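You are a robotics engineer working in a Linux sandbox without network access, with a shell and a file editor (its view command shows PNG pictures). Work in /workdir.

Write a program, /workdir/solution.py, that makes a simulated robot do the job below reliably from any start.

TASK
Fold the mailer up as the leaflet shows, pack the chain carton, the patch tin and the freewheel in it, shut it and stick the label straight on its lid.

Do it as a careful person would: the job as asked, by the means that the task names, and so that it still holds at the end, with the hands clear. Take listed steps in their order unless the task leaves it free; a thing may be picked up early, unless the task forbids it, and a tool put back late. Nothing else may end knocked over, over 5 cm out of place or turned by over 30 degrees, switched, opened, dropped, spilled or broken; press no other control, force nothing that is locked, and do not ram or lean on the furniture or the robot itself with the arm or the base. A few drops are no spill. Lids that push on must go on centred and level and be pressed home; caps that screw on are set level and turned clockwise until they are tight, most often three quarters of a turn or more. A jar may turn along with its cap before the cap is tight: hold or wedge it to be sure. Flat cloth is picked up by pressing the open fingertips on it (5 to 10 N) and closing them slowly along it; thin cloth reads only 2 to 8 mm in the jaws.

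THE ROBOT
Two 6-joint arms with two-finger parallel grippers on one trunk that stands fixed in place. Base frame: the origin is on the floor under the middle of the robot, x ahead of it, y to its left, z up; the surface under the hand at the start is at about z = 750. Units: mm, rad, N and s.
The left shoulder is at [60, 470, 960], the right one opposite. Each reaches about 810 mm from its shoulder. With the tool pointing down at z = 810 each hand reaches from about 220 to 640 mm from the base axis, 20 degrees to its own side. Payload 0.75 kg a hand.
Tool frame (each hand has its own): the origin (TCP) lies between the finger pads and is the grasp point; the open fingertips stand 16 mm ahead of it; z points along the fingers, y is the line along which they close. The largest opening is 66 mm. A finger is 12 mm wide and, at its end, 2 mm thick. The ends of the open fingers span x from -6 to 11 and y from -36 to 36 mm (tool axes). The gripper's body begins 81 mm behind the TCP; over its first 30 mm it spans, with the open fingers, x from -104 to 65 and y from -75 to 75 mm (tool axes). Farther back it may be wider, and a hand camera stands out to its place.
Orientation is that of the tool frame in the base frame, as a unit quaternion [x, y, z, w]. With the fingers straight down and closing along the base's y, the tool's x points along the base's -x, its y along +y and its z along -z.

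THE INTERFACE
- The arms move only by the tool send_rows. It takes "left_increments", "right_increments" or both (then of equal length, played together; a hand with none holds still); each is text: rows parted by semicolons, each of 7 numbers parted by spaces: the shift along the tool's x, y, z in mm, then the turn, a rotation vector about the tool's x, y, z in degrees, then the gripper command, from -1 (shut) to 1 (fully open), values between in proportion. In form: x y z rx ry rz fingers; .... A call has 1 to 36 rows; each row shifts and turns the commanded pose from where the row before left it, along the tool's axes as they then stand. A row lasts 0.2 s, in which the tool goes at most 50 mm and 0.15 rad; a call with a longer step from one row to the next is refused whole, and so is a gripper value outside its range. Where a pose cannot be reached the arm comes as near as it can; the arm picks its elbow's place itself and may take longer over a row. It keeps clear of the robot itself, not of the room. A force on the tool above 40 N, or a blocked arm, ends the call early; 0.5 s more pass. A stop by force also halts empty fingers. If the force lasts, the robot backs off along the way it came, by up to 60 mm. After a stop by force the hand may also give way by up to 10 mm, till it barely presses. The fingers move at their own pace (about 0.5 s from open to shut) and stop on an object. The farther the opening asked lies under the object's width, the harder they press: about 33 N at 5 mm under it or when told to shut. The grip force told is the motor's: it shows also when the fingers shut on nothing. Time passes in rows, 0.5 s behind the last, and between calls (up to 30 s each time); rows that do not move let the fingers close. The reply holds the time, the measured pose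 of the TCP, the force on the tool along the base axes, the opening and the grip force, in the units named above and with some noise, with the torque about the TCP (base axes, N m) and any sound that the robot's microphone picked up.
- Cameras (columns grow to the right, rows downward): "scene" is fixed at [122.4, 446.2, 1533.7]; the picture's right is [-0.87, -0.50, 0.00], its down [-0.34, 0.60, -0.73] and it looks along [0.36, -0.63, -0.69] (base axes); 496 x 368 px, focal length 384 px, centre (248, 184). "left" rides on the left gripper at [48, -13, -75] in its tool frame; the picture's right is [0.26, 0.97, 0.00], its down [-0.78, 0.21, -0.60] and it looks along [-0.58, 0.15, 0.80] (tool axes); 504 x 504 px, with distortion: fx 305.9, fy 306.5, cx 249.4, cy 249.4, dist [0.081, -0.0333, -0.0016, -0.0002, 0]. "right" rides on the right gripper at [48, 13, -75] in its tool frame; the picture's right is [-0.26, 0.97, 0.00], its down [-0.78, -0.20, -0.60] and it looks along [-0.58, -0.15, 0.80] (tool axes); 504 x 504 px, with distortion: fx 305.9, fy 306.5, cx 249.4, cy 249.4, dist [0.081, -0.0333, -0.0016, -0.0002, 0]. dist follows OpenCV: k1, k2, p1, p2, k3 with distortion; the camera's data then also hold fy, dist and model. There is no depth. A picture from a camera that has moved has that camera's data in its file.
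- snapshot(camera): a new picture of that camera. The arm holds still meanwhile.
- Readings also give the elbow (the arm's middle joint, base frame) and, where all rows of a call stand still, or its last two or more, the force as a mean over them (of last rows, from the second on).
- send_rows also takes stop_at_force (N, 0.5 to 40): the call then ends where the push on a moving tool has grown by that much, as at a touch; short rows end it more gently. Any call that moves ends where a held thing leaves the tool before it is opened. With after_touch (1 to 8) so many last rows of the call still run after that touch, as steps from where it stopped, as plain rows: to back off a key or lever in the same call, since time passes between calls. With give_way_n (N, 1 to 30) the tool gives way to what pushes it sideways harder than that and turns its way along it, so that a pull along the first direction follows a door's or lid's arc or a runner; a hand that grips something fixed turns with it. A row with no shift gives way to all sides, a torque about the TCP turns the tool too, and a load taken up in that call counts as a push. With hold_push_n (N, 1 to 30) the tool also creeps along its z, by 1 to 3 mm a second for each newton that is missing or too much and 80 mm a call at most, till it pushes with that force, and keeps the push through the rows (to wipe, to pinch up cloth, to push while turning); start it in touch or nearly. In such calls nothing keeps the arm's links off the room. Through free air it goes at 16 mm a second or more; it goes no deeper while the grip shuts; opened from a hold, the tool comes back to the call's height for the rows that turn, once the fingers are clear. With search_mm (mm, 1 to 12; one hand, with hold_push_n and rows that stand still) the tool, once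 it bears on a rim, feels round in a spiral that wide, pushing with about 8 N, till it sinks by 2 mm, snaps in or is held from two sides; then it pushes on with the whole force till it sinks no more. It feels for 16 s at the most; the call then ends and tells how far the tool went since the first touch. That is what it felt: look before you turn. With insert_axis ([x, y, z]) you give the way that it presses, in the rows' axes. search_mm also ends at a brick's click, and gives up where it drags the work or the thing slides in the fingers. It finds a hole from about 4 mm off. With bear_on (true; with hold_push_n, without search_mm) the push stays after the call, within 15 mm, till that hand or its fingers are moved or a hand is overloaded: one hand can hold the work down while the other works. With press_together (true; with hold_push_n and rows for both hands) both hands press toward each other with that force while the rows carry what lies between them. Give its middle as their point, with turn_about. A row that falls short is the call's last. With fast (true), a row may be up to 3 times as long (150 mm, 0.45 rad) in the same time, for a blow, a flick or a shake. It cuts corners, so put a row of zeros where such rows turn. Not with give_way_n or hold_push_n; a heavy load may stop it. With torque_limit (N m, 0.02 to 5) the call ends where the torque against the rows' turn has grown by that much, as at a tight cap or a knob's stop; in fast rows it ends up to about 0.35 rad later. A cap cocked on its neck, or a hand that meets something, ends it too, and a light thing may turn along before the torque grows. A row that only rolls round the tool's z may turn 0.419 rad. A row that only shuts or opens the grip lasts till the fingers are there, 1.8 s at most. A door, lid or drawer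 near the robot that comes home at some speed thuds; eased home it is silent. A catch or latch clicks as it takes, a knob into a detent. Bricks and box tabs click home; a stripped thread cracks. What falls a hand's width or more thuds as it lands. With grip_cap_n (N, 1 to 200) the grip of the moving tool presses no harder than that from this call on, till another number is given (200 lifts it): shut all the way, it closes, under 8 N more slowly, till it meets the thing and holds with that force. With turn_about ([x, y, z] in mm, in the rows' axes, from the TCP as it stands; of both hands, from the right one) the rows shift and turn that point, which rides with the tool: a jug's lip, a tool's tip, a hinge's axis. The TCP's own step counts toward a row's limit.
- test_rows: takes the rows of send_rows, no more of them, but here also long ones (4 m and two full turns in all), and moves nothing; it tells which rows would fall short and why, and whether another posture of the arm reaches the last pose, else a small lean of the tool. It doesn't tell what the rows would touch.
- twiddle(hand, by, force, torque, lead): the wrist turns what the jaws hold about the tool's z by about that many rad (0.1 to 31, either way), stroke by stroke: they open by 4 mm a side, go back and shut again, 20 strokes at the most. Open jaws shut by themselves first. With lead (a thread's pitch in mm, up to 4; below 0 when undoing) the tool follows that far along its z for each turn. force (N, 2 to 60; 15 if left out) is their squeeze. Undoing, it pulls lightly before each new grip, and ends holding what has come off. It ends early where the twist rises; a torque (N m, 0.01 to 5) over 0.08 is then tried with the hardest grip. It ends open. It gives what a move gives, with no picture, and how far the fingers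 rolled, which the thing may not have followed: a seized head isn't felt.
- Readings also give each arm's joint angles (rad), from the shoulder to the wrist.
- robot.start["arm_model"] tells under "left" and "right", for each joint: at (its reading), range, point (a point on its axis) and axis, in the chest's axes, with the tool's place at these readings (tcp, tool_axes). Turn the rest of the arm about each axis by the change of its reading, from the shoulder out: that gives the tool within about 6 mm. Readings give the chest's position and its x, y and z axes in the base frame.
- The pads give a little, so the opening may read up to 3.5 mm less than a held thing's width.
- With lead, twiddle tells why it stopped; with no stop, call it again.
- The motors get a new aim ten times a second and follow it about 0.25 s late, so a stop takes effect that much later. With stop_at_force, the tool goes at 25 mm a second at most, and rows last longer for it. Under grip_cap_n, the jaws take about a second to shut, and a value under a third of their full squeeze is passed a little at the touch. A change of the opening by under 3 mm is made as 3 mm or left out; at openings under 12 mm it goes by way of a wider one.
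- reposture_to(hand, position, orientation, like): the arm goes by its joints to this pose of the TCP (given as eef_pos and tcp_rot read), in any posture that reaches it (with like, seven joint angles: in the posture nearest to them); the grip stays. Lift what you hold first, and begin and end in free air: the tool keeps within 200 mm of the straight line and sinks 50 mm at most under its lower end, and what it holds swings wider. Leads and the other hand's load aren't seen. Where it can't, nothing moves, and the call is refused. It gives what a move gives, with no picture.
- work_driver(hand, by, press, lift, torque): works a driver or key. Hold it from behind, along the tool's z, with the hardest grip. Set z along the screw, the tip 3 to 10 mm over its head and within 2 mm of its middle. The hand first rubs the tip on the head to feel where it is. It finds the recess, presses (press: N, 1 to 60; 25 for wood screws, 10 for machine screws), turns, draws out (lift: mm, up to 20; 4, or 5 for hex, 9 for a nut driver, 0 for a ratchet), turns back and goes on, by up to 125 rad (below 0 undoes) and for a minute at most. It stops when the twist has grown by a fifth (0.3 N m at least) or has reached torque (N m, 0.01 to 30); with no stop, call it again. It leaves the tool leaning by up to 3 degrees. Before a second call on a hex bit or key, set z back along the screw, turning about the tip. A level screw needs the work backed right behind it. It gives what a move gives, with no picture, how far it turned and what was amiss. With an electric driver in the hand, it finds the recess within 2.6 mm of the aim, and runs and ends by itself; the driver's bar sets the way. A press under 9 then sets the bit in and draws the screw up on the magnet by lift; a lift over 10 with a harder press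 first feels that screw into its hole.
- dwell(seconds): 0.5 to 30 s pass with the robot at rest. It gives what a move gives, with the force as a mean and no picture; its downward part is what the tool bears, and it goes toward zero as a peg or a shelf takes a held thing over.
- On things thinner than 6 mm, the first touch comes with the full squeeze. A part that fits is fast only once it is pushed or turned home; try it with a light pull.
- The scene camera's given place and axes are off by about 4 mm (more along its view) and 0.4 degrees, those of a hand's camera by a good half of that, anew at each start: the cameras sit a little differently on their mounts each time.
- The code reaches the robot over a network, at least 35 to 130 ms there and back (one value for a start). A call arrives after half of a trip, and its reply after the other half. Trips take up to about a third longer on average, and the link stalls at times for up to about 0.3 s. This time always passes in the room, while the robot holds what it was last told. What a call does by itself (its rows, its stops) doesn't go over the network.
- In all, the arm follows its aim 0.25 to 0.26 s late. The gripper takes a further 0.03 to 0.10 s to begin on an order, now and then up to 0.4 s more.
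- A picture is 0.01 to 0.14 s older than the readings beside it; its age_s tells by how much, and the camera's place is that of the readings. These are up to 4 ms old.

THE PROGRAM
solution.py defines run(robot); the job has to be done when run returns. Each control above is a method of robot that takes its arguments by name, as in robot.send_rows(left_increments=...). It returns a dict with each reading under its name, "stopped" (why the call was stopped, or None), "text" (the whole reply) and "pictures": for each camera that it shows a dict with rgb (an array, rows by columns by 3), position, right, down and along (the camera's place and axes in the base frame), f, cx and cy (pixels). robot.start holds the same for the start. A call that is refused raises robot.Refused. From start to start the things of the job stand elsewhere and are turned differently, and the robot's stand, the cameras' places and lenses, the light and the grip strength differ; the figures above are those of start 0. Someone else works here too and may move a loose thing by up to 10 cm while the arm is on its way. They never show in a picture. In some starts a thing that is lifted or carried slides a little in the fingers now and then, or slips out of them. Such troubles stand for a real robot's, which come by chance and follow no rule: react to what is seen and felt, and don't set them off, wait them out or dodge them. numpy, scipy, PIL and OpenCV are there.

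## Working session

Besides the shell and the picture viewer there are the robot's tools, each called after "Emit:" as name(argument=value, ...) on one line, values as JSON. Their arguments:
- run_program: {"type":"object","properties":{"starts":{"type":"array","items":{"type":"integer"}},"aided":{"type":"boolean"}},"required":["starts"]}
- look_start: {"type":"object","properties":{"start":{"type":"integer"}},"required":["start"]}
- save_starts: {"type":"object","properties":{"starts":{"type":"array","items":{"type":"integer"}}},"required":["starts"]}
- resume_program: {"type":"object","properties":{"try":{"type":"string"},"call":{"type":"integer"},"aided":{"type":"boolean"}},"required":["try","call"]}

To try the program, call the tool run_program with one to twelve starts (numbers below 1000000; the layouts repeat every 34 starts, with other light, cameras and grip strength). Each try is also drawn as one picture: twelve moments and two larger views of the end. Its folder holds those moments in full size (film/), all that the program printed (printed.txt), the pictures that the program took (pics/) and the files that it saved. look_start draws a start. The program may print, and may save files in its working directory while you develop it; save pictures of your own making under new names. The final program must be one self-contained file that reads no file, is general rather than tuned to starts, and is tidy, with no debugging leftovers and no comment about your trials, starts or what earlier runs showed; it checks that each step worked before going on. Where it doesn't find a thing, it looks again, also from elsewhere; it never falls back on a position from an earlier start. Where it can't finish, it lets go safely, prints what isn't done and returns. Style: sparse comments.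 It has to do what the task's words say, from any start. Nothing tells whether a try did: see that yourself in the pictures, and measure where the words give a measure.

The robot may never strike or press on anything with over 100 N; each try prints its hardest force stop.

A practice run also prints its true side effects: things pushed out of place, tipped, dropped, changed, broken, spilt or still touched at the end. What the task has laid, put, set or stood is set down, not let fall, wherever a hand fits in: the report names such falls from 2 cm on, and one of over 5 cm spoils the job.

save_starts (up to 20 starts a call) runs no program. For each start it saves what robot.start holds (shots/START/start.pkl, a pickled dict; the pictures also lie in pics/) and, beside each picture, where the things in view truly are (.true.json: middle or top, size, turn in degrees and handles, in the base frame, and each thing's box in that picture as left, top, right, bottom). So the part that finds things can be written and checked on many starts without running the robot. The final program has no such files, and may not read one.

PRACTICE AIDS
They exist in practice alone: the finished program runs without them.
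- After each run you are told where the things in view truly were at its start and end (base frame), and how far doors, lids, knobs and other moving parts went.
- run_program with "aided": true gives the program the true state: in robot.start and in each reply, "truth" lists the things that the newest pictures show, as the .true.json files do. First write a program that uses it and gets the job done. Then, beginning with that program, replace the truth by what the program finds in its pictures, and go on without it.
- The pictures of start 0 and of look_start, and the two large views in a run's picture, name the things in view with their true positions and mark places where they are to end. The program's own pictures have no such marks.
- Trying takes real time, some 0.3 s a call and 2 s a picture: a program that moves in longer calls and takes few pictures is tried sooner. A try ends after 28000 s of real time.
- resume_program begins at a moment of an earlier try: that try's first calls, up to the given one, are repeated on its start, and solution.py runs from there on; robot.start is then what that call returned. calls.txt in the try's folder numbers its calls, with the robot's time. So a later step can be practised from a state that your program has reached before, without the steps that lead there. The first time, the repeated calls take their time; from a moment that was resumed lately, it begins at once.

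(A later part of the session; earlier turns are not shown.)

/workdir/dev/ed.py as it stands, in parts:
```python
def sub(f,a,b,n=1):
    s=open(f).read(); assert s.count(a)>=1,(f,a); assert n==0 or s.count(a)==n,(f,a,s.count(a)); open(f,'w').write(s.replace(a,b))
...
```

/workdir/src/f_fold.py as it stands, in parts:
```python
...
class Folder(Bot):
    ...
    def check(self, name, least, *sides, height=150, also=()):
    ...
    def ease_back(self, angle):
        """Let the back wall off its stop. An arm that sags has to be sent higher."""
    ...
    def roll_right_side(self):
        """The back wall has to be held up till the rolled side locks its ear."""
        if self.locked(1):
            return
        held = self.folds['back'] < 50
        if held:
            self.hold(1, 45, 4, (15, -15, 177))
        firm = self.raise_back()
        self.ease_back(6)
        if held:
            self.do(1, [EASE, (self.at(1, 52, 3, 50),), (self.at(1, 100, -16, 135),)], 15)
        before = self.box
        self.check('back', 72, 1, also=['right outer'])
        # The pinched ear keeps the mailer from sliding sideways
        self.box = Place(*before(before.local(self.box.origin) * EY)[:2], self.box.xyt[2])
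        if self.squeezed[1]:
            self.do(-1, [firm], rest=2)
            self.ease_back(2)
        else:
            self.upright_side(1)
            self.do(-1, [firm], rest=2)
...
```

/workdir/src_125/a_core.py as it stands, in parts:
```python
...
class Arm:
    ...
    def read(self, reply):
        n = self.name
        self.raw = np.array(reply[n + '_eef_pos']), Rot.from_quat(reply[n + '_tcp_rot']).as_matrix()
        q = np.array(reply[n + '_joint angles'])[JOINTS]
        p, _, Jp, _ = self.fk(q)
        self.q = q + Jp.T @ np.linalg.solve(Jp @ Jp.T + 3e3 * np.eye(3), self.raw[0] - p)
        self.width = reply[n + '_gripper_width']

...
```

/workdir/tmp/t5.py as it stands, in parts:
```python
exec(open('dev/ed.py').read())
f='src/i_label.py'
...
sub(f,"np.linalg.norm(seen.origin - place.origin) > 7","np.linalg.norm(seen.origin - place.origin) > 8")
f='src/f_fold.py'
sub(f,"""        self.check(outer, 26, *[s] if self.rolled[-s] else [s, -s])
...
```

Emit:
resume_program(try="123_start261", call=244, aided=true)

```text
start 261: the program ran to its end; ended at 852 s after 62 calls; force stops 0; side effects: spares box right side is still touched; spares box right inner is still touched; picture: runs/131_start261/film.png
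truly, at the start (base frame, mm): mailer middle [353.0, -85.0, 751.0], turned -101.0 degrees; chain carton middle [570.0, 89.0, 759.0], turned -40.0 degrees; mailer inside top [357.0, -86.0, 753.0], turned -101.0 degrees; patch tin middle [257.0, 144.0, 758.0], turned -96.0 degrees; freewheel middle [290.0, 233.0, 758.0], turned -175.0 degrees; label middle [588.0, -486.0, 825.0], turned -78.0 degrees; mailer left front ear middle [290.0, 44.0, 751.0], turned to -0.0 degrees (shut 90.0, open 0.0); mailer left outer wall middle [377.0, 37.0, 751.0], turned to -0.0 degrees (shut 90.0, open 0.0); mailer left wall top middle [384.0, 72.0, 751.0], turned to 0.0 degrees (shut 90.0, open 0.0); mailer right outer wall middle [329.0, -208.0, 751.0], turned to -0.0 degrees (shut 90.0, open 0.0); mailer right front ear middle [246.0, -182.0, 751.0], turned to -0.0 degrees (shut 90.0, open 0.0); mailer left inner wall middle [390.0, 105.0, 751.0], turned to 0.0 degrees (shut 90.0, open 0.0); mailer right wall top middle [323.0, -242.0, 751.0], turned to 0.0 degrees (shut 90.0, open 0.0); mailer front wall middle [267.0, -69.0, 751.0], turned to 0.0 degrees (shut 90.0, open 0.0); mailer right inner wall middle [316.0, -276.0, 751.0], turned to 0.0 degrees (shut 90.0, open 0.0); mailer right back ear middle [416.0, -215.0, 751.0], turned to 0.0 degrees (shut 90.0, open 0.0)
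truly, at the end (base frame, mm): mailer middle [350.0, -26.0, 751.0], turned -87.0 degrees; chain carton middle [483.0, 291.0, 759.0], turned -1.0 degrees; mailer inside top [354.0, -26.0, 753.0], turned -87.0 degrees; patch tin middle [297.0, 249.0, 758.0], turned -80.0 degrees; freewheel middle [596.0, 278.0, 758.0], turned 127.0 degrees; label middle [588.0, -486.0, 825.0], turned -78.0 degrees; mailer right front ear middle [322.0, -118.0, 782.0], turned to 89.5 degrees (shut 90.0, open 0.0); mailer right wall top middle [355.0, -116.0, 815.0], turned to 86.9 degrees (shut 90.0, open 0.0); mailer right inner wall middle [354.0, -113.0, 784.0], turned to 93.6 degrees (shut 90.0, open 0.0); mailer right outer wall middle [355.0, -120.0, 783.0], turned to 89.6 degrees (shut 90.0, open 0.0); mailer right back ear middle [388.0, -114.0, 783.0], turned to 89.5 degrees (shut 90.0, open 0.0); mailer front wall middle [293.0, -29.0, 783.0], turned to 88.2 degrees (shut 90.0, open 0.0); mailer right lid wing middle [420.0, -128.0, 870.0], turned to 0.5 degrees (shut 90.0, open 0.0); mailer back wall middle [409.0, -23.0, 783.0], turned to 86.0 degrees (shut 90.0, open 0.0); mailer lid middle [415.0, -23.0, 869.0], turned to -0.3 degrees (shut 90.0, open 0.0); mailer left front ear middle [313.0, 61.0, 782.0], turned to 91.3 degrees (shut 90.0, open 0.0)
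truly, parts that move: mailer left front ear turns from 90 (shut) to 0 (open) degrees: -0 at the start, -0 to 91.6 on the way, 91.3 at the end; mailer left outer wall turns from 90 (shut) to 0 (open) degrees: -0 at the start, -0 to 0.9 on the way, 0.6 at the end; mailer left wall top turns from 90 (shut) to 0 (open) degrees: 0 at the start, 0 to 0.2 on the way, 0.2 at the end; mailer right outer wall turns from 90 (shut) to 0 (open) degrees: -0 at the start, -0 to 90.8 on the way, 89.6 at the end; mailer right front ear turns from 90 (shut) to 0 (open) degrees: -0 at the start, -0 to 95.5 on the way, 89.5 at the end; mailer left inner wall turns from 90 (shut) to 0 (open) degrees: 0 at the start, 0 to 0 on the way, 0 at the end; mailer right wall top turns from 90 (shut) to 0 (open) degrees: 0 at the start, 0 to 97.7 on the way, 86.9 at the end; mailer front wall turns from 90 (shut) to 0 (open) degrees: 0 at the start, 0 to 88.2 on the way, 88.2 at the end
259 stop g17 z41.6 e3.6 F6 -26 751 y-90 t0] BW84 ROW49 B84.2 0
261 eased g33 z43.6 e-0.7 F-3 -26 751 y-90 t0] BW79 ROW49 B78.7 0
271 upright g33 z85.5 e0.4 F1 -24 753 y-88 t1] RIW15 ROW84 RWT4 B77.3 0
273 stop g33 z39.7 e1.7 F21 -22 751 y-88 t0] RIW14 ROW84 RWT4 B77.3 0
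276 curl g33 z71.5 e3.2 F6 -22 751 y-89 t0] RIW24 ROW91 RWT43 B77.3 0
278 eased g33 z38.9 e-0.2 F-1 -21 751 y-89 t0] RIW24 ROW91 RWT44 B77.3 0
280 curl g33 z56.0 e2.8 F8 -20 751 y-88 t0] RIW24 ROW91 RWT87 B77.3 0
282 inside g33 z51.0 e3.8 F7 -20 751 y-88 t0] RIW36 ROW91 RWT93 B77.3 0
285 curl g33 z40.4 e3.2 F4 -20 752 y-88 t0] RIW44 ROW89 RWT98 B77.3 0
288 squeezed g33 z23.4 e0.0 F0 -24 752 y-88 t1] RIW108 ROW90 RWT70 B77.3 0
294 push g34 z34.0 e16.0 F36 -23 752 y-87 t0] RIW100 ROW90 RWT80 B77.3 2
298 push g33 z67.9 e-0.1 F27 -23 752 y-87 t0] RIW93 ROW90 RWT87 B77.3 2
END 306 851.4 [350 -26 751 y-87 t0] BW86 FW88 LFE91 RBE90 RFE90 RIW94 ROW90 RWT87
```

```bash
cd /workdir && python - <<'E'
exec(open('dev/ed.py').read())
f='src/f_fold.py'
sub(f,"self.ease_back(6)","self.ease_back(5)")
sub(f,"self.check('back', 72, 1, also=['right outer'])","self.check('back', 65, 1, also=['right outer'])")
E
python dev/mk.py dev/e52.py; python dev/dry.py 19 345 -25 -90 2>&1 | tail -3; python dev/mk.py dev/e48.py
```

```text
DRY t(b.roll_right_side) | self.do(s, [(p,), pushing(-push *  -> r:rail|right inner 4
DRY t(b.roll_right_side) | self.do(-1, [PAUSE, PAUSE, firm],  -> r:rail|right inner 4 l:rail|r:rail 11
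DRY t(b.shut) | self.do(s, [(*self.side_grip(s, 'l -> l:rail|left wing -1
```

Emit:
run_program(starts=[257,264,265,266,267,268,269,270,271,278,256,262], aided=true)

```text
start 257: the program ran to its end; ended at 1344 s after 508 calls; force stops 0; side effects: none; picture: runs/132_start257/film.png
truly, at the start (base frame, mm): mailer middle [372.0, -137.0, 751.0], turned -95.0 degrees; chain carton middle [560.0, 206.0, 759.0], turned 68.0 degrees; mailer inside top [376.0, -137.0, 753.0], turned -95.0 degrees; patch tin middle [429.0, 210.0, 758.0], turned 79.0 degrees; freewheel middle [348.0, 291.0, 758.0], turned 173.0 degrees; label middle [484.0, -493.0, 825.0], turned -111.0 degrees; mailer right outer wall middle [360.0, -261.0, 751.0], turned to -0.0 degrees (shut 90.0, open 0.0); mailer right wall top middle [357.0, -296.0, 751.0], turned to 0.0 degrees (shut 90.0, open 0.0); mailer right front ear middle [275.0, -243.0, 751.0], turned to -0.0 degrees (shut 90.0, open 0.0); mailer left inner wall middle [390.0, 56.0, 751.0], turned to 0.0 degrees (shut 90.0, open 0.0); mailer right back ear middle [447.0, -260.0, 751.0], turned to 0.0 degrees (shut 90.0, open 0.0); mailer right inner wall middle [354.0, -330.0, 751.0], turned to 0.0 degrees (shut 90.0, open 0.0); mailer front wall middle [284.0, -129.0, 751.0], turned to 0.0 degrees (shut 90.0, open 0.0); mailer left wall top middle [387.0, 22.0, 751.0], turned to 0.0 degrees (shut 90.0, open 0.0); mailer back wall middle [460.0, -145.0, 751.0], turned to -0.0 degrees (shut 90.0, open 0.0); mailer left front ear middle [296.0, -14.0, 751.0], turned to -0.0 degrees (shut 90.0, open 0.0)
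truly, at the end (base frame, mm): mailer middle [380.0, -31.0, 751.0], turned -90.0 degrees; label middle [385.0, -51.0, 814.0], turned -90.0 degrees; mailer right wall top middle [379.0, -121.0, 815.0], turned to 84.9 degrees (shut 90.0, open 0.0); mailer right outer wall middle [379.0, -124.0, 783.0], turned to 89.6 degrees (shut 90.0, open 0.0); mailer right lid wing middle [380.0, -113.0, 789.0], turned to 89.0 degrees (shut 90.0, open 0.0); mailer right inner wall middle [379.0, -117.0, 784.0], turned to 94.4 degrees (shut 90.0, open 0.0); mailer left wall top middle [380.0, 59.0, 815.0], turned to 86.8 degrees (shut 90.0, open 0.0); mailer left outer wall middle [380.0, 63.0, 783.0], turned to 89.6 degrees (shut 90.0, open 0.0); mailer left inner wall middle [380.0, 56.0, 784.0], turned to 92.5 degrees (shut 90.0, open 0.0); mailer left lid wing middle [381.0, 48.0, 789.0], turned to 97.7 degrees (shut 90.0, open 0.0); mailer lid middle [380.0, -31.0, 812.0], turned to 91.5 degrees (shut 90.0, open 0.0); mailer front wall middle [323.0, -31.0, 783.0], turned to 89.4 degrees (shut 90.0, open 0.0); mailer tuck flap middle [326.0, -31.0, 782.0], turned to 88.1 degrees (shut 90.0, open 0.0); mailer back wall middle [436.0, -31.0, 783.0], turned to 90.9 degrees (shut 90.0, open 0.0); label feeder middle [522.0, -508.0, 787.0], turned -111.0 degrees
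truly, parts that move: mailer right outer wall turns from 90 (shut) to 0 (open) degrees: -0 at the start, -0 to 91 on the way, 89.6 at the end; mailer right wall top turns from 90 (shut) to 0 (open) degrees: 0 at the start, 0 to 98.2 on the way, 84.9 at the end; mailer right front ear turns from 90 (shut) to 0 (open) degrees: -0 at the start, -38.4 to 155.2 on the way, 89.5 at the end; mailer left inner wall turns from 90 (shut) to 0 (open) degrees: 0 at the start, 0 to 110.7 on the way, 92.5 at the end; mailer right back ear turns from 90 (shut) to 0 (open) degrees: 0 at the start, -0.1 to 172 on the way, 89.5 at the end; mailer right inner wall turns from 90 (shut) to 0 (open) degrees: 0 at the start, 0 to 109.4 on the way, 94.4 at the end; mailer front wall turns from 90 (shut) to 0 (open) degrees: 0 at the start, 0 to 149.4 on the way, 89.4 at the end; mailer left wall top turns from 90 (shut) to 0 (open) degrees: 0 at the start, -0.1 to 86.9 on the way, 86.8 at the end
END 508 1344.1 [379 -30 751 y-90 t0] BW91 FW89 LIW92 LLW98 LOW90 LWT87 L92 RIW94 RLW89 ROW90 RWT85 TF88

start 264: the program ran to its end; ended at 1461 s after 570 calls; force stops 0; side effects: none; picture: runs/132_start264/film.png
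truly, at the start (base frame, mm): mailer middle [243.0, -110.0, 751.0], turned -75.0 degrees; chain carton middle [473.0, 103.0, 759.0], turned -89.0 degrees; mailer inside top [247.0, -109.0, 753.0], turned -75.0 degrees; patch tin middle [556.0, 261.0, 758.0], turned 48.0 degrees; freewheel middle [275.0, 197.0, 758.0], turned -154.0 degrees; label middle [509.0, -356.0, 825.0], turned -112.0 degrees; mailer right back ear middle [356.0, -199.0, 751.0], turned to 0.0 degrees (shut 90.0, open 0.0); mailer right lid wing middle [439.0, -168.0, 751.0], turned to 0.0 degrees (shut 90.0, open 0.0); mailer right outer wall middle [275.0, -231.0, 751.0], turned to -0.0 degrees (shut 90.0, open 0.0); mailer right wall top middle [283.0, -265.0, 751.0], turned to 0.0 degrees (shut 90.0, open 0.0); mailer back wall middle [328.0, -88.0, 751.0], turned to -0.0 degrees (shut 90.0, open 0.0); mailer right inner wall middle [292.0, -298.0, 751.0], turned to 0.0 degrees (shut 90.0, open 0.0); mailer lid middle [412.0, -66.0, 751.0], turned to -0.0 degrees (shut 90.0, open 0.0); mailer left back ear middle [298.0, 23.0, 751.0], turned to 0.0 degrees (shut 90.0, open 0.0); mailer left inner wall middle [194.0, 78.0, 751.0], turned to 0.0 degrees (shut 90.0, open 0.0); mailer left wall top middle [203.0, 45.0, 751.0], turned to 0.0 degrees (shut 90.0, open 0.0)
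truly, at the end (base frame, mm): mailer middle [380.0, -26.0, 751.0], turned -89.0 degrees; label middle [382.0, -43.0, 814.0], turned -89.0 degrees; mailer right wall top middle [382.0, -116.0, 815.0], turned to 83.8 degrees (shut 90.0, open 0.0); mailer right outer wall middle [382.0, -120.0, 783.0], turned to 89.6 degrees (shut 90.0, open 0.0); mailer right lid wing middle [383.0, -108.0, 789.0], turned to 89.0 degrees (shut 90.0, open 0.0); mailer right inner wall middle [381.0, -112.0, 784.0], turned to 95.6 degrees (shut 90.0, open 0.0); mailer left wall top middle [379.0, 64.0, 815.0], turned to 89.0 degrees (shut 90.0, open 0.0); mailer left outer wall middle [379.0, 68.0, 783.0], turned to 89.6 degrees (shut 90.0, open 0.0); mailer left inner wall middle [379.0, 60.0, 784.0], turned to 90.3 degrees (shut 90.0, open 0.0); mailer left lid wing middle [381.0, 54.0, 789.0], turned to 95.7 degrees (shut 90.0, open 0.0); mailer lid middle [381.0, -26.0, 812.0], turned to 91.5 degrees (shut 90.0, open 0.0); label feeder middle [547.0, -371.0, 787.0], turned -112.0 degrees; mailer front wall middle [324.0, -27.0, 783.0], turned to 89.4 degrees (shut 90.0, open 0.0); mailer tuck flap middle [327.0, -27.0, 782.0], turned to 88.1 degrees (shut 90.0, open 0.0); mailer back wall middle [436.0, -25.0, 783.0], turned to 90.9 degrees (shut 90.0, open 0.0); mailer leaflet middle [745.0, -113.0, 883.0], turned -90.0 degrees
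truly, parts that move: mailer right back ear turns from 90 (shut) to 0 (open) degrees: 0 at the start, -0.1 to 172 on the way, 89.5 at the end; mailer right lid wing turns from 90 (shut) to 0 (open) degrees: 0 at the start, -0.1 to 100 on the way, 89 at the end; mailer right outer wall turns from 90 (shut) to 0 (open) degrees: -0 at the start, -0 to 91 on the way, 89.6 at the end; mailer right wall top turns from 90 (shut) to 0 (open) degrees: 0 at the start, 0 to 98.6 on the way, 83.8 at the end; mailer back wall turns from 90 (shut) to 0 (open) degrees: -0 at the start, -0 to 91.2 on the way, 90.9 at the end; mailer right inner wall turns from 90 (shut) to 0 (open) degrees: 0 at the start, -0.1 to 111 on the way, 95.6 at the end; mailer lid turns from 90 (shut) to 0 (open) degrees: -0 at the start, -30.4 to 91.5 on the way, 91.5 at the end; mailer left back ear turns from 90 (shut) to 0 (open) degrees: 0 at the start, -0.1 to 172 on the way, 89.5 at the end
!! 39 lay_out (): the freewheel has slipped out
!! 420 pack ('chain carton',): the chain carton has slipped out
END 570 1461.3 [380 -26 751 y-89 t0] BW91 FW89 LIW90 LLW96 LOW90 LWT89 L92 RIW96 RLW89 ROW90 RWT84 TF88

start 265: the program ran to its end; ended at 1390 s after 530 calls; force stops 0; side effects: none; picture: runs/132_start265/film.png
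truly, at the start (base frame, mm): mailer middle [277.0, -207.0, 751.0], turned -64.0 degrees; chain carton middle [364.0, 179.0, 759.0], turned -116.0 degrees; mailer inside top [280.0, -206.0, 753.0], turned -64.0 degrees; patch tin middle [609.0, 38.0, 758.0], turned -112.0 degrees; freewheel middle [225.0, 251.0, 758.0], turned -160.0 degrees; label middle [454.0, -467.0, 825.0], turned -64.0 degrees; mailer left lid wing middle [386.0, -35.0, 751.0], turned to 0.0 degrees (shut 90.0, open 0.0); mailer left back ear middle [303.0, -66.0, 751.0], turned to 0.0 degrees (shut 90.0, open 0.0); mailer left inner wall middle [190.0, -34.0, 751.0], turned to 0.0 degrees (shut 90.0, open 0.0); mailer left outer wall middle [221.0, -96.0, 751.0], turned to -0.0 degrees (shut 90.0, open 0.0); mailer lid middle [433.0, -130.0, 751.0], turned to -0.0 degrees (shut 90.0, open 0.0); mailer right outer wall middle [332.0, -319.0, 751.0], turned to -0.0 degrees (shut 90.0, open 0.0); mailer right wall top middle [348.0, -351.0, 751.0], turned to 0.0 degrees (shut 90.0, open 0.0); mailer right back ear middle [405.0, -272.0, 751.0], turned to 0.0 degrees (shut 90.0, open 0.0); mailer right inner wall middle [363.0, -381.0, 751.0], turned to 0.0 degrees (shut 90.0, open 0.0); mailer tuck flap middle [507.0, -93.0, 751.0], turned to -0.0 degrees (shut 90.0, open 0.0)
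truly, at the end (base frame, mm): label middle [390.0, -48.0, 814.0], turned -89.0 degrees; mailer right wall top middle [386.0, -117.0, 815.0], turned to 84.3 degrees (shut 90.0, open 0.0); mailer right outer wall middle [386.0, -120.0, 783.0], turned to 89.6 degrees (shut 90.0, open 0.0); mailer right lid wing middle [387.0, -109.0, 789.0], turned to 89.0 degrees (shut 90.0, open 0.0); mailer right inner wall middle [386.0, -113.0, 784.0], turned to 95.0 degrees (shut 90.0, open 0.0); mailer left wall top middle [387.0, 64.0, 814.0], turned to 92.1 degrees (shut 90.0, open 0.0); mailer left outer wall middle [387.0, 67.0, 783.0], turned to 89.6 degrees (shut 90.0, open 0.0); mailer left inner wall middle [387.0, 60.0, 783.0], turned to 87.3 degrees (shut 90.0, open 0.0); mailer left lid wing middle [388.0, 53.0, 789.0], turned to 95.3 degrees (shut 90.0, open 0.0); mailer lid middle [387.0, -27.0, 812.0], turned to 91.5 degrees (shut 90.0, open 0.0); label feeder middle [491.0, -449.0, 787.0], turned -64.0 degrees; mailer front wall middle [329.0, -26.0, 783.0], turned to 89.4 degrees (shut 90.0, open 0.0); mailer tuck flap middle [333.0, -26.0, 782.0], turned to 88.1 degrees (shut 90.0, open 0.0); mailer back wall middle [442.0, -27.0, 783.0], turned to 90.9 degrees (shut 90.0, open 0.0); mailer leaflet middle [733.0, -255.0, 883.0], turned -91.0 degrees
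truly, parts that move: mailer left lid wing turns from 90 (shut) to 0 (open) degrees: 0 at the start, 0 to 161.2 on the way, 95.3 at the end; mailer left back ear turns from 90 (shut) to 0 (open) degrees: 0 at the start, -0.1 to 172 on the way, 89.5 at the end; mailer left inner wall turns from 90 (shut) to 0 (open) degrees: 0 at the start, 0 to 110.6 on the way, 87.3 at the end; mailer left outer wall turns from 90 (shut) to 0 (open) degrees: -0 at the start, -0 to 90.5 on the way, 89.6 at the end; mailer lid turns from 90 (shut) to 0 (open) degrees: -0 at the start, -57.9 to 91.5 on the way, 91.5 at the end; mailer right outer wall turns from 90 (shut) to 0 (open) degrees: -0 at the start, -0 to 91 on the way, 89.6 at the end; mailer right wall top turns from 90 (shut) to 0 (open) degrees: 0 at the start, -0.4 to 98.2 on the way, 84.3 at the end; mailer right back ear turns from 90 (shut) to 0 (open) degrees: 0 at the start, -0.1 to 172 on the way, 89.6 at the end
!! 354 pack ('freewheel',): the freewheel is no longer where it was
END 530 1389.6 [386 -27 751 y-90 t0] BW91 FW89 LIW87 LLW95 LOW90 LWT92 L92 RIW95 RLW89 ROW90 RWT84 TF88

start 266: the program ran to its end; ended at 1445 s after 562 calls; force stops 0; side effects: none; picture: runs/132_start266/film.png
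truly, at the start (base frame, mm): mailer middle [322.0, -151.0, 751.0], turned -88.0 degrees; chain carton middle [511.0, 102.0, 759.0], turned -170.0 degrees; mailer inside top [326.0, -151.0, 753.0], turned -88.0 degrees; patch tin middle [308.0, 213.0, 758.0], turned 15.0 degrees; freewheel middle [404.0, 311.0, 758.0], turned -5.0 degrees; label middle [433.0, -515.0, 825.0], turned -71.0 degrees; mailer left inner wall middle [316.0, 43.0, 751.0], turned to 0.0 degrees (shut 90.0, open 0.0); mailer left wall top middle [317.0, 9.0, 751.0], turned to 0.0 degrees (shut 90.0, open 0.0); mailer left outer wall middle [318.0, -26.0, 751.0], turned to -0.0 degrees (shut 90.0, open 0.0); mailer left back ear middle [405.0, -33.0, 751.0], turned to 0.0 degrees (shut 90.0, open 0.0); mailer front wall middle [234.0, -153.0, 751.0], turned to 0.0 degrees (shut 90.0, open 0.0); mailer left front ear middle [232.0, -39.0, 751.0], turned to -0.0 degrees (shut 90.0, open 0.0); mailer back wall middle [410.0, -148.0, 751.0], turned to -0.0 degrees (shut 90.0, open 0.0); mailer right outer wall middle [326.0, -276.0, 751.0], turned to -0.0 degrees (shut 90.0, open 0.0); mailer left lid wing middle [493.0, -40.0, 751.0], turned to 0.0 degrees (shut 90.0, open 0.0); mailer right front ear middle [239.0, -268.0, 751.0], turned to -0.0 degrees (shut 90.0, open 0.0)
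truly, at the end (base frame, mm): mailer middle [378.0, -27.0, 751.0], turned -78.0 degrees; label middle [386.0, -48.0, 814.0], turned -79.0 degrees; mailer right wall top middle [397.0, -115.0, 814.0], turned to 92.0 degrees (shut 90.0, open 0.0); mailer right outer wall middle [398.0, -119.0, 783.0], turned to 89.6 degrees (shut 90.0, open 0.0); mailer right lid wing middle [397.0, -108.0, 789.0], turned to 89.0 degrees (shut 90.0, open 0.0); mailer right inner wall middle [397.0, -112.0, 783.0], turned to 87.4 degrees (shut 90.0, open 0.0); mailer left wall top middle [358.0, 61.0, 815.0], turned to 81.2 degrees (shut 90.0, open 0.0); mailer left outer wall middle [358.0, 64.0, 783.0], turned to 89.6 degrees (shut 90.0, open 0.0); mailer left inner wall middle [359.0, 57.0, 785.0], turned to 98.1 degrees (shut 90.0, open 0.0); mailer lid middle [379.0, -27.0, 812.0], turned to 91.5 degrees (shut 90.0, open 0.0); mailer front wall middle [322.0, -40.0, 783.0], turned to 89.4 degrees (shut 90.0, open 0.0); mailer tuck flap middle [325.0, -39.0, 782.0], turned to 88.1 degrees (shut 90.0, open 0.0); mailer back wall middle [433.0, -15.0, 783.0], turned to 90.9 degrees (shut 90.0, open 0.0); label feeder middle [472.0, -502.0, 787.0], turned -71.0 degrees; mailer leaflet middle [781.0, -228.0, 883.0], turned -86.0 degrees
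truly, parts that move: mailer left inner wall turns from 90 (shut) to 0 (open) degrees: 0 at the start, 0 to 110.3 on the way, 98.1 at the end; mailer left wall top turns from 90 (shut) to 0 (open) degrees: 0 at the start, -0.2 to 99.6 on the way, 81.2 at the end; mailer left outer wall turns from 90 (shut) to 0 (open) degrees: -0 at the start, -0 to 90.4 on the way, 89.6 at the end; mailer left back ear turns from 90 (shut) to 0 (open) degrees: 0 at the start, 0 to 172 on the way, 89.5 at the end; mailer front wall turns from 90 (shut) to 0 (open) degrees: 0 at the start, 0 to 154.9 on the way, 89.4 at the end; mailer left front ear turns from 90 (shut) to 0 (open) degrees: -0 at the start, -59.5 to 150.6 on the way, 89.5 at the end; mailer back wall turns from 90 (shut) to 0 (open) degrees: -0 at the start, -0 to 91.2 on the way, 90.9 at the end; mailer right outer wall turns from 90 (shut) to 0 (open) degrees: -0 at the start, -0 to 91 on the way, 89.6 at the end
END 562 1444.9 [378 -27 751 y-78 t0] BW91 FW89 LIW98 LOW90 LWT81 L92 RIW87 RLW89 ROW90 RWT92 TF88

start 267: the program ran to its end; ended at 1329 s after 504 calls; force stops 0; side effects: none; picture: runs/132_start267/film.png
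truly, at the start (base frame, mm): mailer middle [308.0, -129.0, 751.0], turned -100.0 degrees; chain carton middle [505.0, 176.0, 759.0], turned 30.0 degrees; mailer inside top [312.0, -129.0, 753.0], turned -100.0 degrees; patch tin middle [336.0, 324.0, 758.0], turned -144.0 degrees; freewheel middle [271.0, 162.0, 758.0], turned 32.0 degrees; label middle [535.0, -447.0, 825.0], turned -78.0 degrees; mailer left inner wall middle [342.0, 62.0, 751.0], turned to 0.0 degrees (shut 90.0, open 0.0); mailer left wall top middle [336.0, 29.0, 751.0], turned to 0.0 degrees (shut 90.0, open 0.0); mailer right back ear middle [373.0, -257.0, 751.0], turned to 0.0 degrees (shut 90.0, open 0.0); mailer left outer wall middle [330.0, -6.0, 751.0], turned to -0.0 degrees (shut 90.0, open 0.0); mailer back wall middle [395.0, -144.0, 751.0], turned to -0.0 degrees (shut 90.0, open 0.0); mailer right outer wall middle [286.0, -252.0, 751.0], turned to -0.0 degrees (shut 90.0, open 0.0); mailer left front ear middle [243.0, 0.0, 751.0], turned to -0.0 degrees (shut 90.0, open 0.0); mailer right wall top middle [280.0, -286.0, 751.0], turned to 0.0 degrees (shut 90.0, open 0.0); mailer right lid wing middle [462.0, -263.0, 751.0], turned to 0.0 degrees (shut 90.0, open 0.0); mailer left back ear middle [413.0, -31.0, 751.0], turned to 0.0 degrees (shut 90.0, open 0.0)
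truly, at the end (base frame, mm): mailer middle [382.0, -25.0, 751.0], turned -83.0 degrees; label middle [387.0, -44.0, 814.0], turned -83.0 degrees; mailer right wall top middle [393.0, -114.0, 815.0], turned to 83.5 degrees (shut 90.0, open 0.0); mailer right outer wall middle [394.0, -117.0, 783.0], turned to 89.6 degrees (shut 90.0, open 0.0); mailer right lid wing middle [393.0, -106.0, 789.0], turned to 89.0 degrees (shut 90.0, open 0.0); mailer right inner wall middle [393.0, -110.0, 784.0], turned to 95.8 degrees (shut 90.0, open 0.0); mailer left wall top middle [371.0, 65.0, 815.0], turned to 83.1 degrees (shut 90.0, open 0.0); mailer left outer wall middle [370.0, 68.0, 783.0], turned to 89.6 degrees (shut 90.0, open 0.0); mailer left inner wall middle [371.0, 61.0, 784.0], turned to 96.2 degrees (shut 90.0, open 0.0); mailer left lid wing middle [373.0, 55.0, 789.0], turned to 95.8 degrees (shut 90.0, open 0.0); mailer lid middle [383.0, -24.0, 812.0], turned to 91.5 degrees (shut 90.0, open 0.0); mailer front wall middle [326.0, -32.0, 783.0], turned to 89.4 degrees (shut 90.0, open 0.0); mailer tuck flap middle [329.0, -31.0, 782.0], turned to 88.1 degrees (shut 90.0, open 0.0); mailer back wall middle [438.0, -18.0, 783.0], turned to 90.9 degrees (shut 90.0, open 0.0); label feeder middle [575.0, -439.0, 787.0], turned -78.0 degrees; mailer leaflet middle [712.0, -130.0, 883.0], turned -93.0 degrees
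truly, parts that move: mailer left inner wall turns from 90 (shut) to 0 (open) degrees: 0 at the start, 0 to 110.4 on the way, 96.2 at the end; mailer left wall top turns from 90 (shut) to 0 (open) degrees: 0 at the start, -0.1 to 98.2 on the way, 83.1 at the end; mailer right back ear turns from 90 (shut) to 0 (open) degrees: 0 at the start, -0.1 to 172 on the way, 89.5 at the end; mailer left outer wall turns from 90 (shut) to 0 (open) degrees: -0 at the start, -0.3 to 90.5 on the way, 89.6 at the end; mailer back wall turns from 90 (shut) to 0 (open) degrees: -0 at the start, -0 to 91.2 on the way, 90.9 at the end; mailer right outer wall turns from 90 (shut) to 0 (open) degrees: -0 at the start, -0 to 91 on the way, 89.6 at the end; mailer left front ear turns from 90 (shut) to 0 (open) degrees: -0 at the start, -52.2 to 151.8 on the way, 89.5 at the end; mailer right wall top turns from 90 (shut) to 0 (open) degrees: 0 at the start, -0.7 to 98.9 on the way, 83.5 at the end
END 504 1328.4 [382 -25 751 y-83 t0] BW91 FW89 LIW96 LLW96 LOW90 LWT83 L92 RIW96 RLW89 ROW90 RWT84 TF88

start 268: the program ran to its end; ended at 1369 s after 525 calls; force stops 0; side effects: none; picture: runs/132_start268/film.png
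truly, at the start (base frame, mm): mailer middle [360.0, -77.0, 751.0], turned -104.0 degrees; chain carton middle [411.0, 224.0, 759.0], turned 29.0 degrees; mailer inside top [364.0, -78.0, 753.0], turned -104.0 degrees; patch tin middle [269.0, 327.0, 758.0], turned -152.0 degrees; freewheel middle [287.0, 192.0, 758.0], turned 59.0 degrees; label middle [482.0, -358.0, 825.0], turned -78.0 degrees; mailer front wall middle [275.0, -56.0, 751.0], turned to 0.0 degrees (shut 90.0, open 0.0); mailer right front ear middle [249.0, -168.0, 751.0], turned to -0.0 degrees (shut 90.0, open 0.0); mailer right outer wall middle [331.0, -198.0, 751.0], turned to -0.0 degrees (shut 90.0, open 0.0); mailer left front ear middle [303.0, 55.0, 751.0], turned to -0.0 degrees (shut 90.0, open 0.0); mailer right wall top middle [323.0, -232.0, 751.0], turned to 0.0 degrees (shut 90.0, open 0.0); mailer left outer wall middle [389.0, 45.0, 751.0], turned to -0.0 degrees (shut 90.0, open 0.0); mailer back wall middle [446.0, -98.0, 751.0], turned to -0.0 degrees (shut 90.0, open 0.0); mailer left inner wall middle [406.0, 112.0, 751.0], turned to 0.0 degrees (shut 90.0, open 0.0); mailer right back ear middle [417.0, -209.0, 751.0], turned to 0.0 degrees (shut 90.0, open 0.0); mailer left wall top middle [397.0, 79.0, 751.0], turned to 0.0 degrees (shut 90.0, open 0.0)
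truly, at the end (base frame, mm): mailer middle [384.0, -25.0, 751.0], turned -91.0 degrees; label middle [386.0, -44.0, 814.0], turned -91.0 degrees; mailer right wall top middle [382.0, -115.0, 815.0], turned to 85.7 degrees (shut 90.0, open 0.0); mailer right outer wall middle [382.0, -119.0, 783.0], turned to 89.6 degrees (shut 90.0, open 0.0); mailer right inner wall middle [382.0, -112.0, 784.0], turned to 93.7 degrees (shut 90.0, open 0.0); mailer right lid wing middle [384.0, -108.0, 789.0], turned to 89.0 degrees (shut 90.0, open 0.0); mailer left wall top middle [386.0, 65.0, 815.0], turned to 85.4 degrees (shut 90.0, open 0.0); label feeder middle [524.0, -348.0, 787.0], turned -78.0 degrees; mailer left outer wall middle [386.0, 68.0, 783.0], turned to 89.6 degrees (shut 90.0, open 0.0); mailer left inner wall middle [386.0, 61.0, 784.0], turned to 93.9 degrees (shut 90.0, open 0.0); mailer left lid wing middle [387.0, 53.0, 789.0], turned to 98.1 degrees (shut 90.0, open 0.0); mailer lid middle [385.0, -25.0, 812.0], turned to 91.5 degrees (shut 90.0, open 0.0); mailer front wall middle [327.0, -24.0, 783.0], turned to 89.4 degrees (shut 90.0, open 0.0); mailer tuck flap middle [330.0, -24.0, 782.0], turned to 88.1 degrees (shut 90.0, open 0.0); mailer back wall middle [440.0, -26.0, 783.0], turned to 90.9 degrees (shut 90.0, open 0.0)
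truly, parts that move: mailer front wall turns from 90 (shut) to 0 (open) degrees: 0 at the start, 0 to 153.1 on the way, 89.4 at the end; mailer right front ear turns from 90 (shut) to 0 (open) degrees: -0 at the start, -52.4 to 154 on the way, 89.5 at the end; mailer right outer wall turns from 90 (shut) to 0 (open) degrees: -0 at the start, -0 to 91 on the way, 89.6 at the end; mailer left front ear turns from 90 (shut) to 0 (open) degrees: -0 at the start, -53.6 to 152.4 on the way, 89.5 at the end; mailer right wall top turns from 90 (shut) to 0 (open) degrees: 0 at the start, -49.1 to 98.6 on the way, 85.7 at the end; mailer left outer wall turns from 90 (shut) to 0 (open) degrees: -0 at the start, -0 to 90.4 on the way, 89.6 at the end; mailer back wall turns from 90 (shut) to 0 (open) degrees: -0 at the start, -0.1 to 91.2 on the way, 90.9 at the end; mailer left inner wall turns from 90 (shut) to 0 (open) degrees: 0 at the start, 0 to 109.4 on the way, 93.9 at the end
END 525 1369.4 [384 -25 751 y-91 t0] BW91 FW89 LIW94 LLW98 LOW90 LWT85 L92 RIW94 RLW89 ROW90 RWT86 TF88

start 269: the program ran to its end; ended at 1234 s after 407 calls; force stops 2, the hardest at 40 N; side effects: none; picture: runs/132_start269/film.png
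truly, at the start (base frame, mm): mailer middle [253.0, -145.0, 751.0], turned -99.0 degrees; chain carton middle [482.0, 60.0, 759.0], turned 132.0 degrees; mailer inside top [257.0, -145.0, 753.0], turned -99.0 degrees; patch tin middle [522.0, 202.0, 758.0], turned -163.0 degrees; freewheel middle [278.0, 139.0, 758.0], turned 103.0 degrees; label middle [443.0, -397.0, 825.0], turned -94.0 degrees; mailer left inner wall middle [284.0, 47.0, 751.0], turned to 0.0 degrees (shut 90.0, open 0.0); mailer left wall top middle [279.0, 13.0, 751.0], turned to 0.0 degrees (shut 90.0, open 0.0); mailer left back ear middle [357.0, -45.0, 751.0], turned to 0.0 degrees (shut 90.0, open 0.0); mailer left outer wall middle [273.0, -21.0, 751.0], turned to -0.0 degrees (shut 90.0, open 0.0); mailer left lid wing middle [442.0, -69.0, 751.0], turned to 0.0 degrees (shut 90.0, open 0.0); mailer left front ear middle [186.0, -17.0, 751.0], turned to -0.0 degrees (shut 90.0, open 0.0); mailer back wall middle [340.0, -159.0, 751.0], turned to -0.0 degrees (shut 90.0, open 0.0); mailer right back ear middle [320.0, -272.0, 751.0], turned to 0.0 degrees (shut 90.0, open 0.0); mailer lid middle [425.0, -173.0, 751.0], turned to -0.0 degrees (shut 90.0, open 0.0); mailer right lid wing middle [409.0, -277.0, 751.0], turned to 0.0 degrees (shut 90.0, open 0.0)
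truly, at the end (base frame, mm): mailer middle [301.0, -35.0, 752.0], turned -69.0 degrees; chain carton middle [491.0, 293.0, 759.0], turned 180.0 degrees; mailer inside top [305.0, -34.0, 753.0], turned -69.0 degrees; patch tin middle [522.0, 202.0, 758.0], turned -163.0 degrees; freewheel middle [605.0, 282.0, 758.0], turned 144.0 degrees; label middle [443.0, -397.0, 825.0], turned -94.0 degrees; mailer left outer wall middle [257.0, 82.0, 752.0], turned to -0.0 degrees (shut 90.0, open 0.0); mailer left wall top middle [245.0, 115.0, 752.0], turned to 1.0 degrees (shut 90.0, open 0.0); mailer left front ear middle [237.0, 38.0, 784.0], turned to 88.5 degrees (shut 90.0, open 0.0); mailer left inner wall middle [233.0, 147.0, 752.0], turned to -0.0 degrees (shut 90.0, open 0.0); mailer left back ear middle [329.0, 74.0, 790.0], turned to 83.5 degrees (shut 90.0, open 0.0); mailer front wall middle [245.0, -56.0, 783.0], turned to 84.6 degrees (shut 90.0, open 0.0); mailer left lid wing middle [404.0, 116.0, 825.0], turned to 0.2 degrees (shut 90.0, open 0.0); mailer right inner wall middle [341.0, -141.0, 827.0], turned to 71.1 degrees (shut 90.0, open 0.0); mailer back wall middle [377.0, -6.0, 771.0], turned to 38.6 degrees (shut 90.0, open 0.0); mailer right wall top middle [348.0, -161.0, 803.0], turned to 16.6 degrees (shut 90.0, open 0.0)
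truly, parts that move: mailer left inner wall turns from 90 (shut) to 0 (open) degrees: 0 at the start, 0 to 0.1 on the way, -0 at the end; mailer left wall top turns from 90 (shut) to 0 (open) degrees: 0 at the start, -0.1 to 1 on the way, 1 at the end; mailer left back ear turns from 90 (shut) to 0 (open) degrees: 0 at the start, 0 to 172 on the way, 83.5 at the end; mailer left outer wall turns from 90 (shut) to 0 (open) degrees: -0 at the start, -0.1 to 1 on the way, -0 at the end; mailer left lid wing turns from 90 (shut) to 0 (open) degrees: 0 at the start, 0 to 0.3 on the way, 0.2 at the end; mailer left front ear turns from 90 (shut) to 0 (open) degrees: -0 at the start, -65.8 to 150.5 on the way, 88.5 at the end; mailer back wall turns from 90 (shut) to 0 (open) degrees: -0 at the start, -0.1 to 89 on the way, 38.6 at the end; mailer right back ear turns from 90 (shut) to 0 (open) degrees: 0 at the start, -0.2 to 172 on the way, 101.4 at the end
!! 286 roll_right_side (): stopped in row 4 (right hand): the force on the tool passed its limit at 40 N (the readings are from after the stop); the commanded pose is now the measured one
!! 362 roll_right_side (): stopped in row 4 (right hand): the force on the tool passed its limit at 40 N (the readings are from after the stop); the commanded pose is now the measured one
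!! 385 roll_right_side (): a hand is stopped short of its aim
!! 407 roll_right_side (): a hand is stopped short of its aim
FAILED 407 a hand is stopped short of its aim ['fold', 'work', 'centre']
END 407 1234.1 [301 -35 752 y-69 t0] BW39 FW85 LBE84 LFE88 RIW71 RWT17

start 270: the program ran to its end; ended at 1444 s after 545 calls; force stops 0; side effects: none; picture: runs/132_start270/film.png
truly, at the start (base frame, mm): mailer middle [345.0, -165.0, 751.0], turned -78.0 degrees; chain carton middle [554.0, 107.0, 759.0], turned -68.0 degrees; mailer inside top [349.0, -164.0, 753.0], turned -78.0 degrees; patch tin middle [456.0, 100.0, 758.0], turned -14.0 degrees; freewheel middle [283.0, 135.0, 758.0], turned 164.0 degrees; label middle [387.0, -493.0, 825.0], turned -100.0 degrees; mailer left inner wall middle [303.0, 25.0, 751.0], turned to 0.0 degrees (shut 90.0, open 0.0); mailer left wall top middle [310.0, -9.0, 751.0], turned to 0.0 degrees (shut 90.0, open 0.0); mailer left outer wall middle [318.0, -43.0, 751.0], turned to -0.0 degrees (shut 90.0, open 0.0); mailer left back ear middle [404.0, -34.0, 751.0], turned to 0.0 degrees (shut 90.0, open 0.0); mailer left lid wing middle [493.0, -24.0, 751.0], turned to 0.0 degrees (shut 90.0, open 0.0); mailer left front ear middle [235.0, -71.0, 751.0], turned to -0.0 degrees (shut 90.0, open 0.0); mailer back wall middle [431.0, -146.0, 751.0], turned to -0.0 degrees (shut 90.0, open 0.0); mailer right outer wall middle [372.0, -287.0, 751.0], turned to -0.0 degrees (shut 90.0, open 0.0); mailer right wall top middle [379.0, -321.0, 751.0], turned to 0.0 degrees (shut 90.0, open 0.0); mailer lid middle [515.0, -127.0, 751.0], turned to -0.0 degrees (shut 90.0, open 0.0)
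truly, at the end (base frame, mm): label middle [385.0, -49.0, 814.0], turned -88.0 degrees; mailer right wall top middle [381.0, -120.0, 815.0], turned to 87.8 degrees (shut 90.0, open 0.0); mailer right outer wall middle [381.0, -123.0, 783.0], turned to 89.6 degrees (shut 90.0, open 0.0); mailer right lid wing middle [382.0, -112.0, 789.0], turned to 89.0 degrees (shut 90.0, open 0.0); mailer right inner wall middle [381.0, -116.0, 784.0], turned to 91.5 degrees (shut 90.0, open 0.0); mailer left wall top middle [380.0, 60.0, 815.0], turned to 81.2 degrees (shut 90.0, open 0.0); mailer left outer wall middle [380.0, 64.0, 783.0], turned to 89.6 degrees (shut 90.0, open 0.0); mailer left inner wall middle [380.0, 57.0, 785.0], turned to 98.1 degrees (shut 90.0, open 0.0); mailer lid middle [381.0, -30.0, 812.0], turned to 91.5 degrees (shut 90.0, open 0.0); mailer front wall middle [324.0, -30.0, 783.0], turned to 89.4 degrees (shut 90.0, open 0.0); mailer tuck flap middle [327.0, -30.0, 782.0], turned to 88.1 degrees (shut 90.0, open 0.0); mailer back wall middle [437.0, -29.0, 783.0], turned to 90.9 degrees (shut 90.0, open 0.0); label feeder middle [428.0, -500.0, 787.0], turned -101.0 degrees; mailer leaflet middle [758.0, -219.0, 883.0], turned -98.0 degrees
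truly, parts that move: mailer left inner wall turns from 90 (shut) to 0 (open) degrees: 0 at the start, 0 to 110 on the way, 98.1 at the end; mailer left wall top turns from 90 (shut) to 0 (open) degrees: 0 at the start, -0.1 to 81.2 on the way, 81.2 at the end; mailer left outer wall turns from 90 (shut) to 0 (open) degrees: -0 at the start, -0 to 90.4 on the way, 89.6 at the end; mailer left back ear turns from 90 (shut) to 0 (open) degrees: 0 at the start, 0 to 172 on the way, 89.5 at the end; mailer left lid wing turns from 90 (shut) to 0 (open) degrees: 0 at the start, -0.9 to 164 on the way, 95.1 at the end; mailer left front ear turns from 90 (shut) to 0 (open) degrees: -0 at the start, -57 to 151.7 on the way, 89.5 at the end; mailer back wall turns from 90 (shut) to 0 (open) degrees: -0 at the start, -0.1 to 91.2 on the way, 90.9 at the end; mailer right outer wall turns from 90 (shut) to 0 (open) degrees: -0 at the start, -0.1 to 91 on the way, 89.6 at the end
!! 370 pack ('freewheel',): the freewheel is no longer where it was
END 545 1444.3 [381 -30 751 y-89 t0] BW91 FW89 LIW98 LOW90 LWT81 L92 RIW92 RLW89 ROW90 RWT88 TF88

start 271: the program ran to its end; ended at 1348 s after 511 calls; force stops 0; side effects: none; picture: runs/132_start271/film.png
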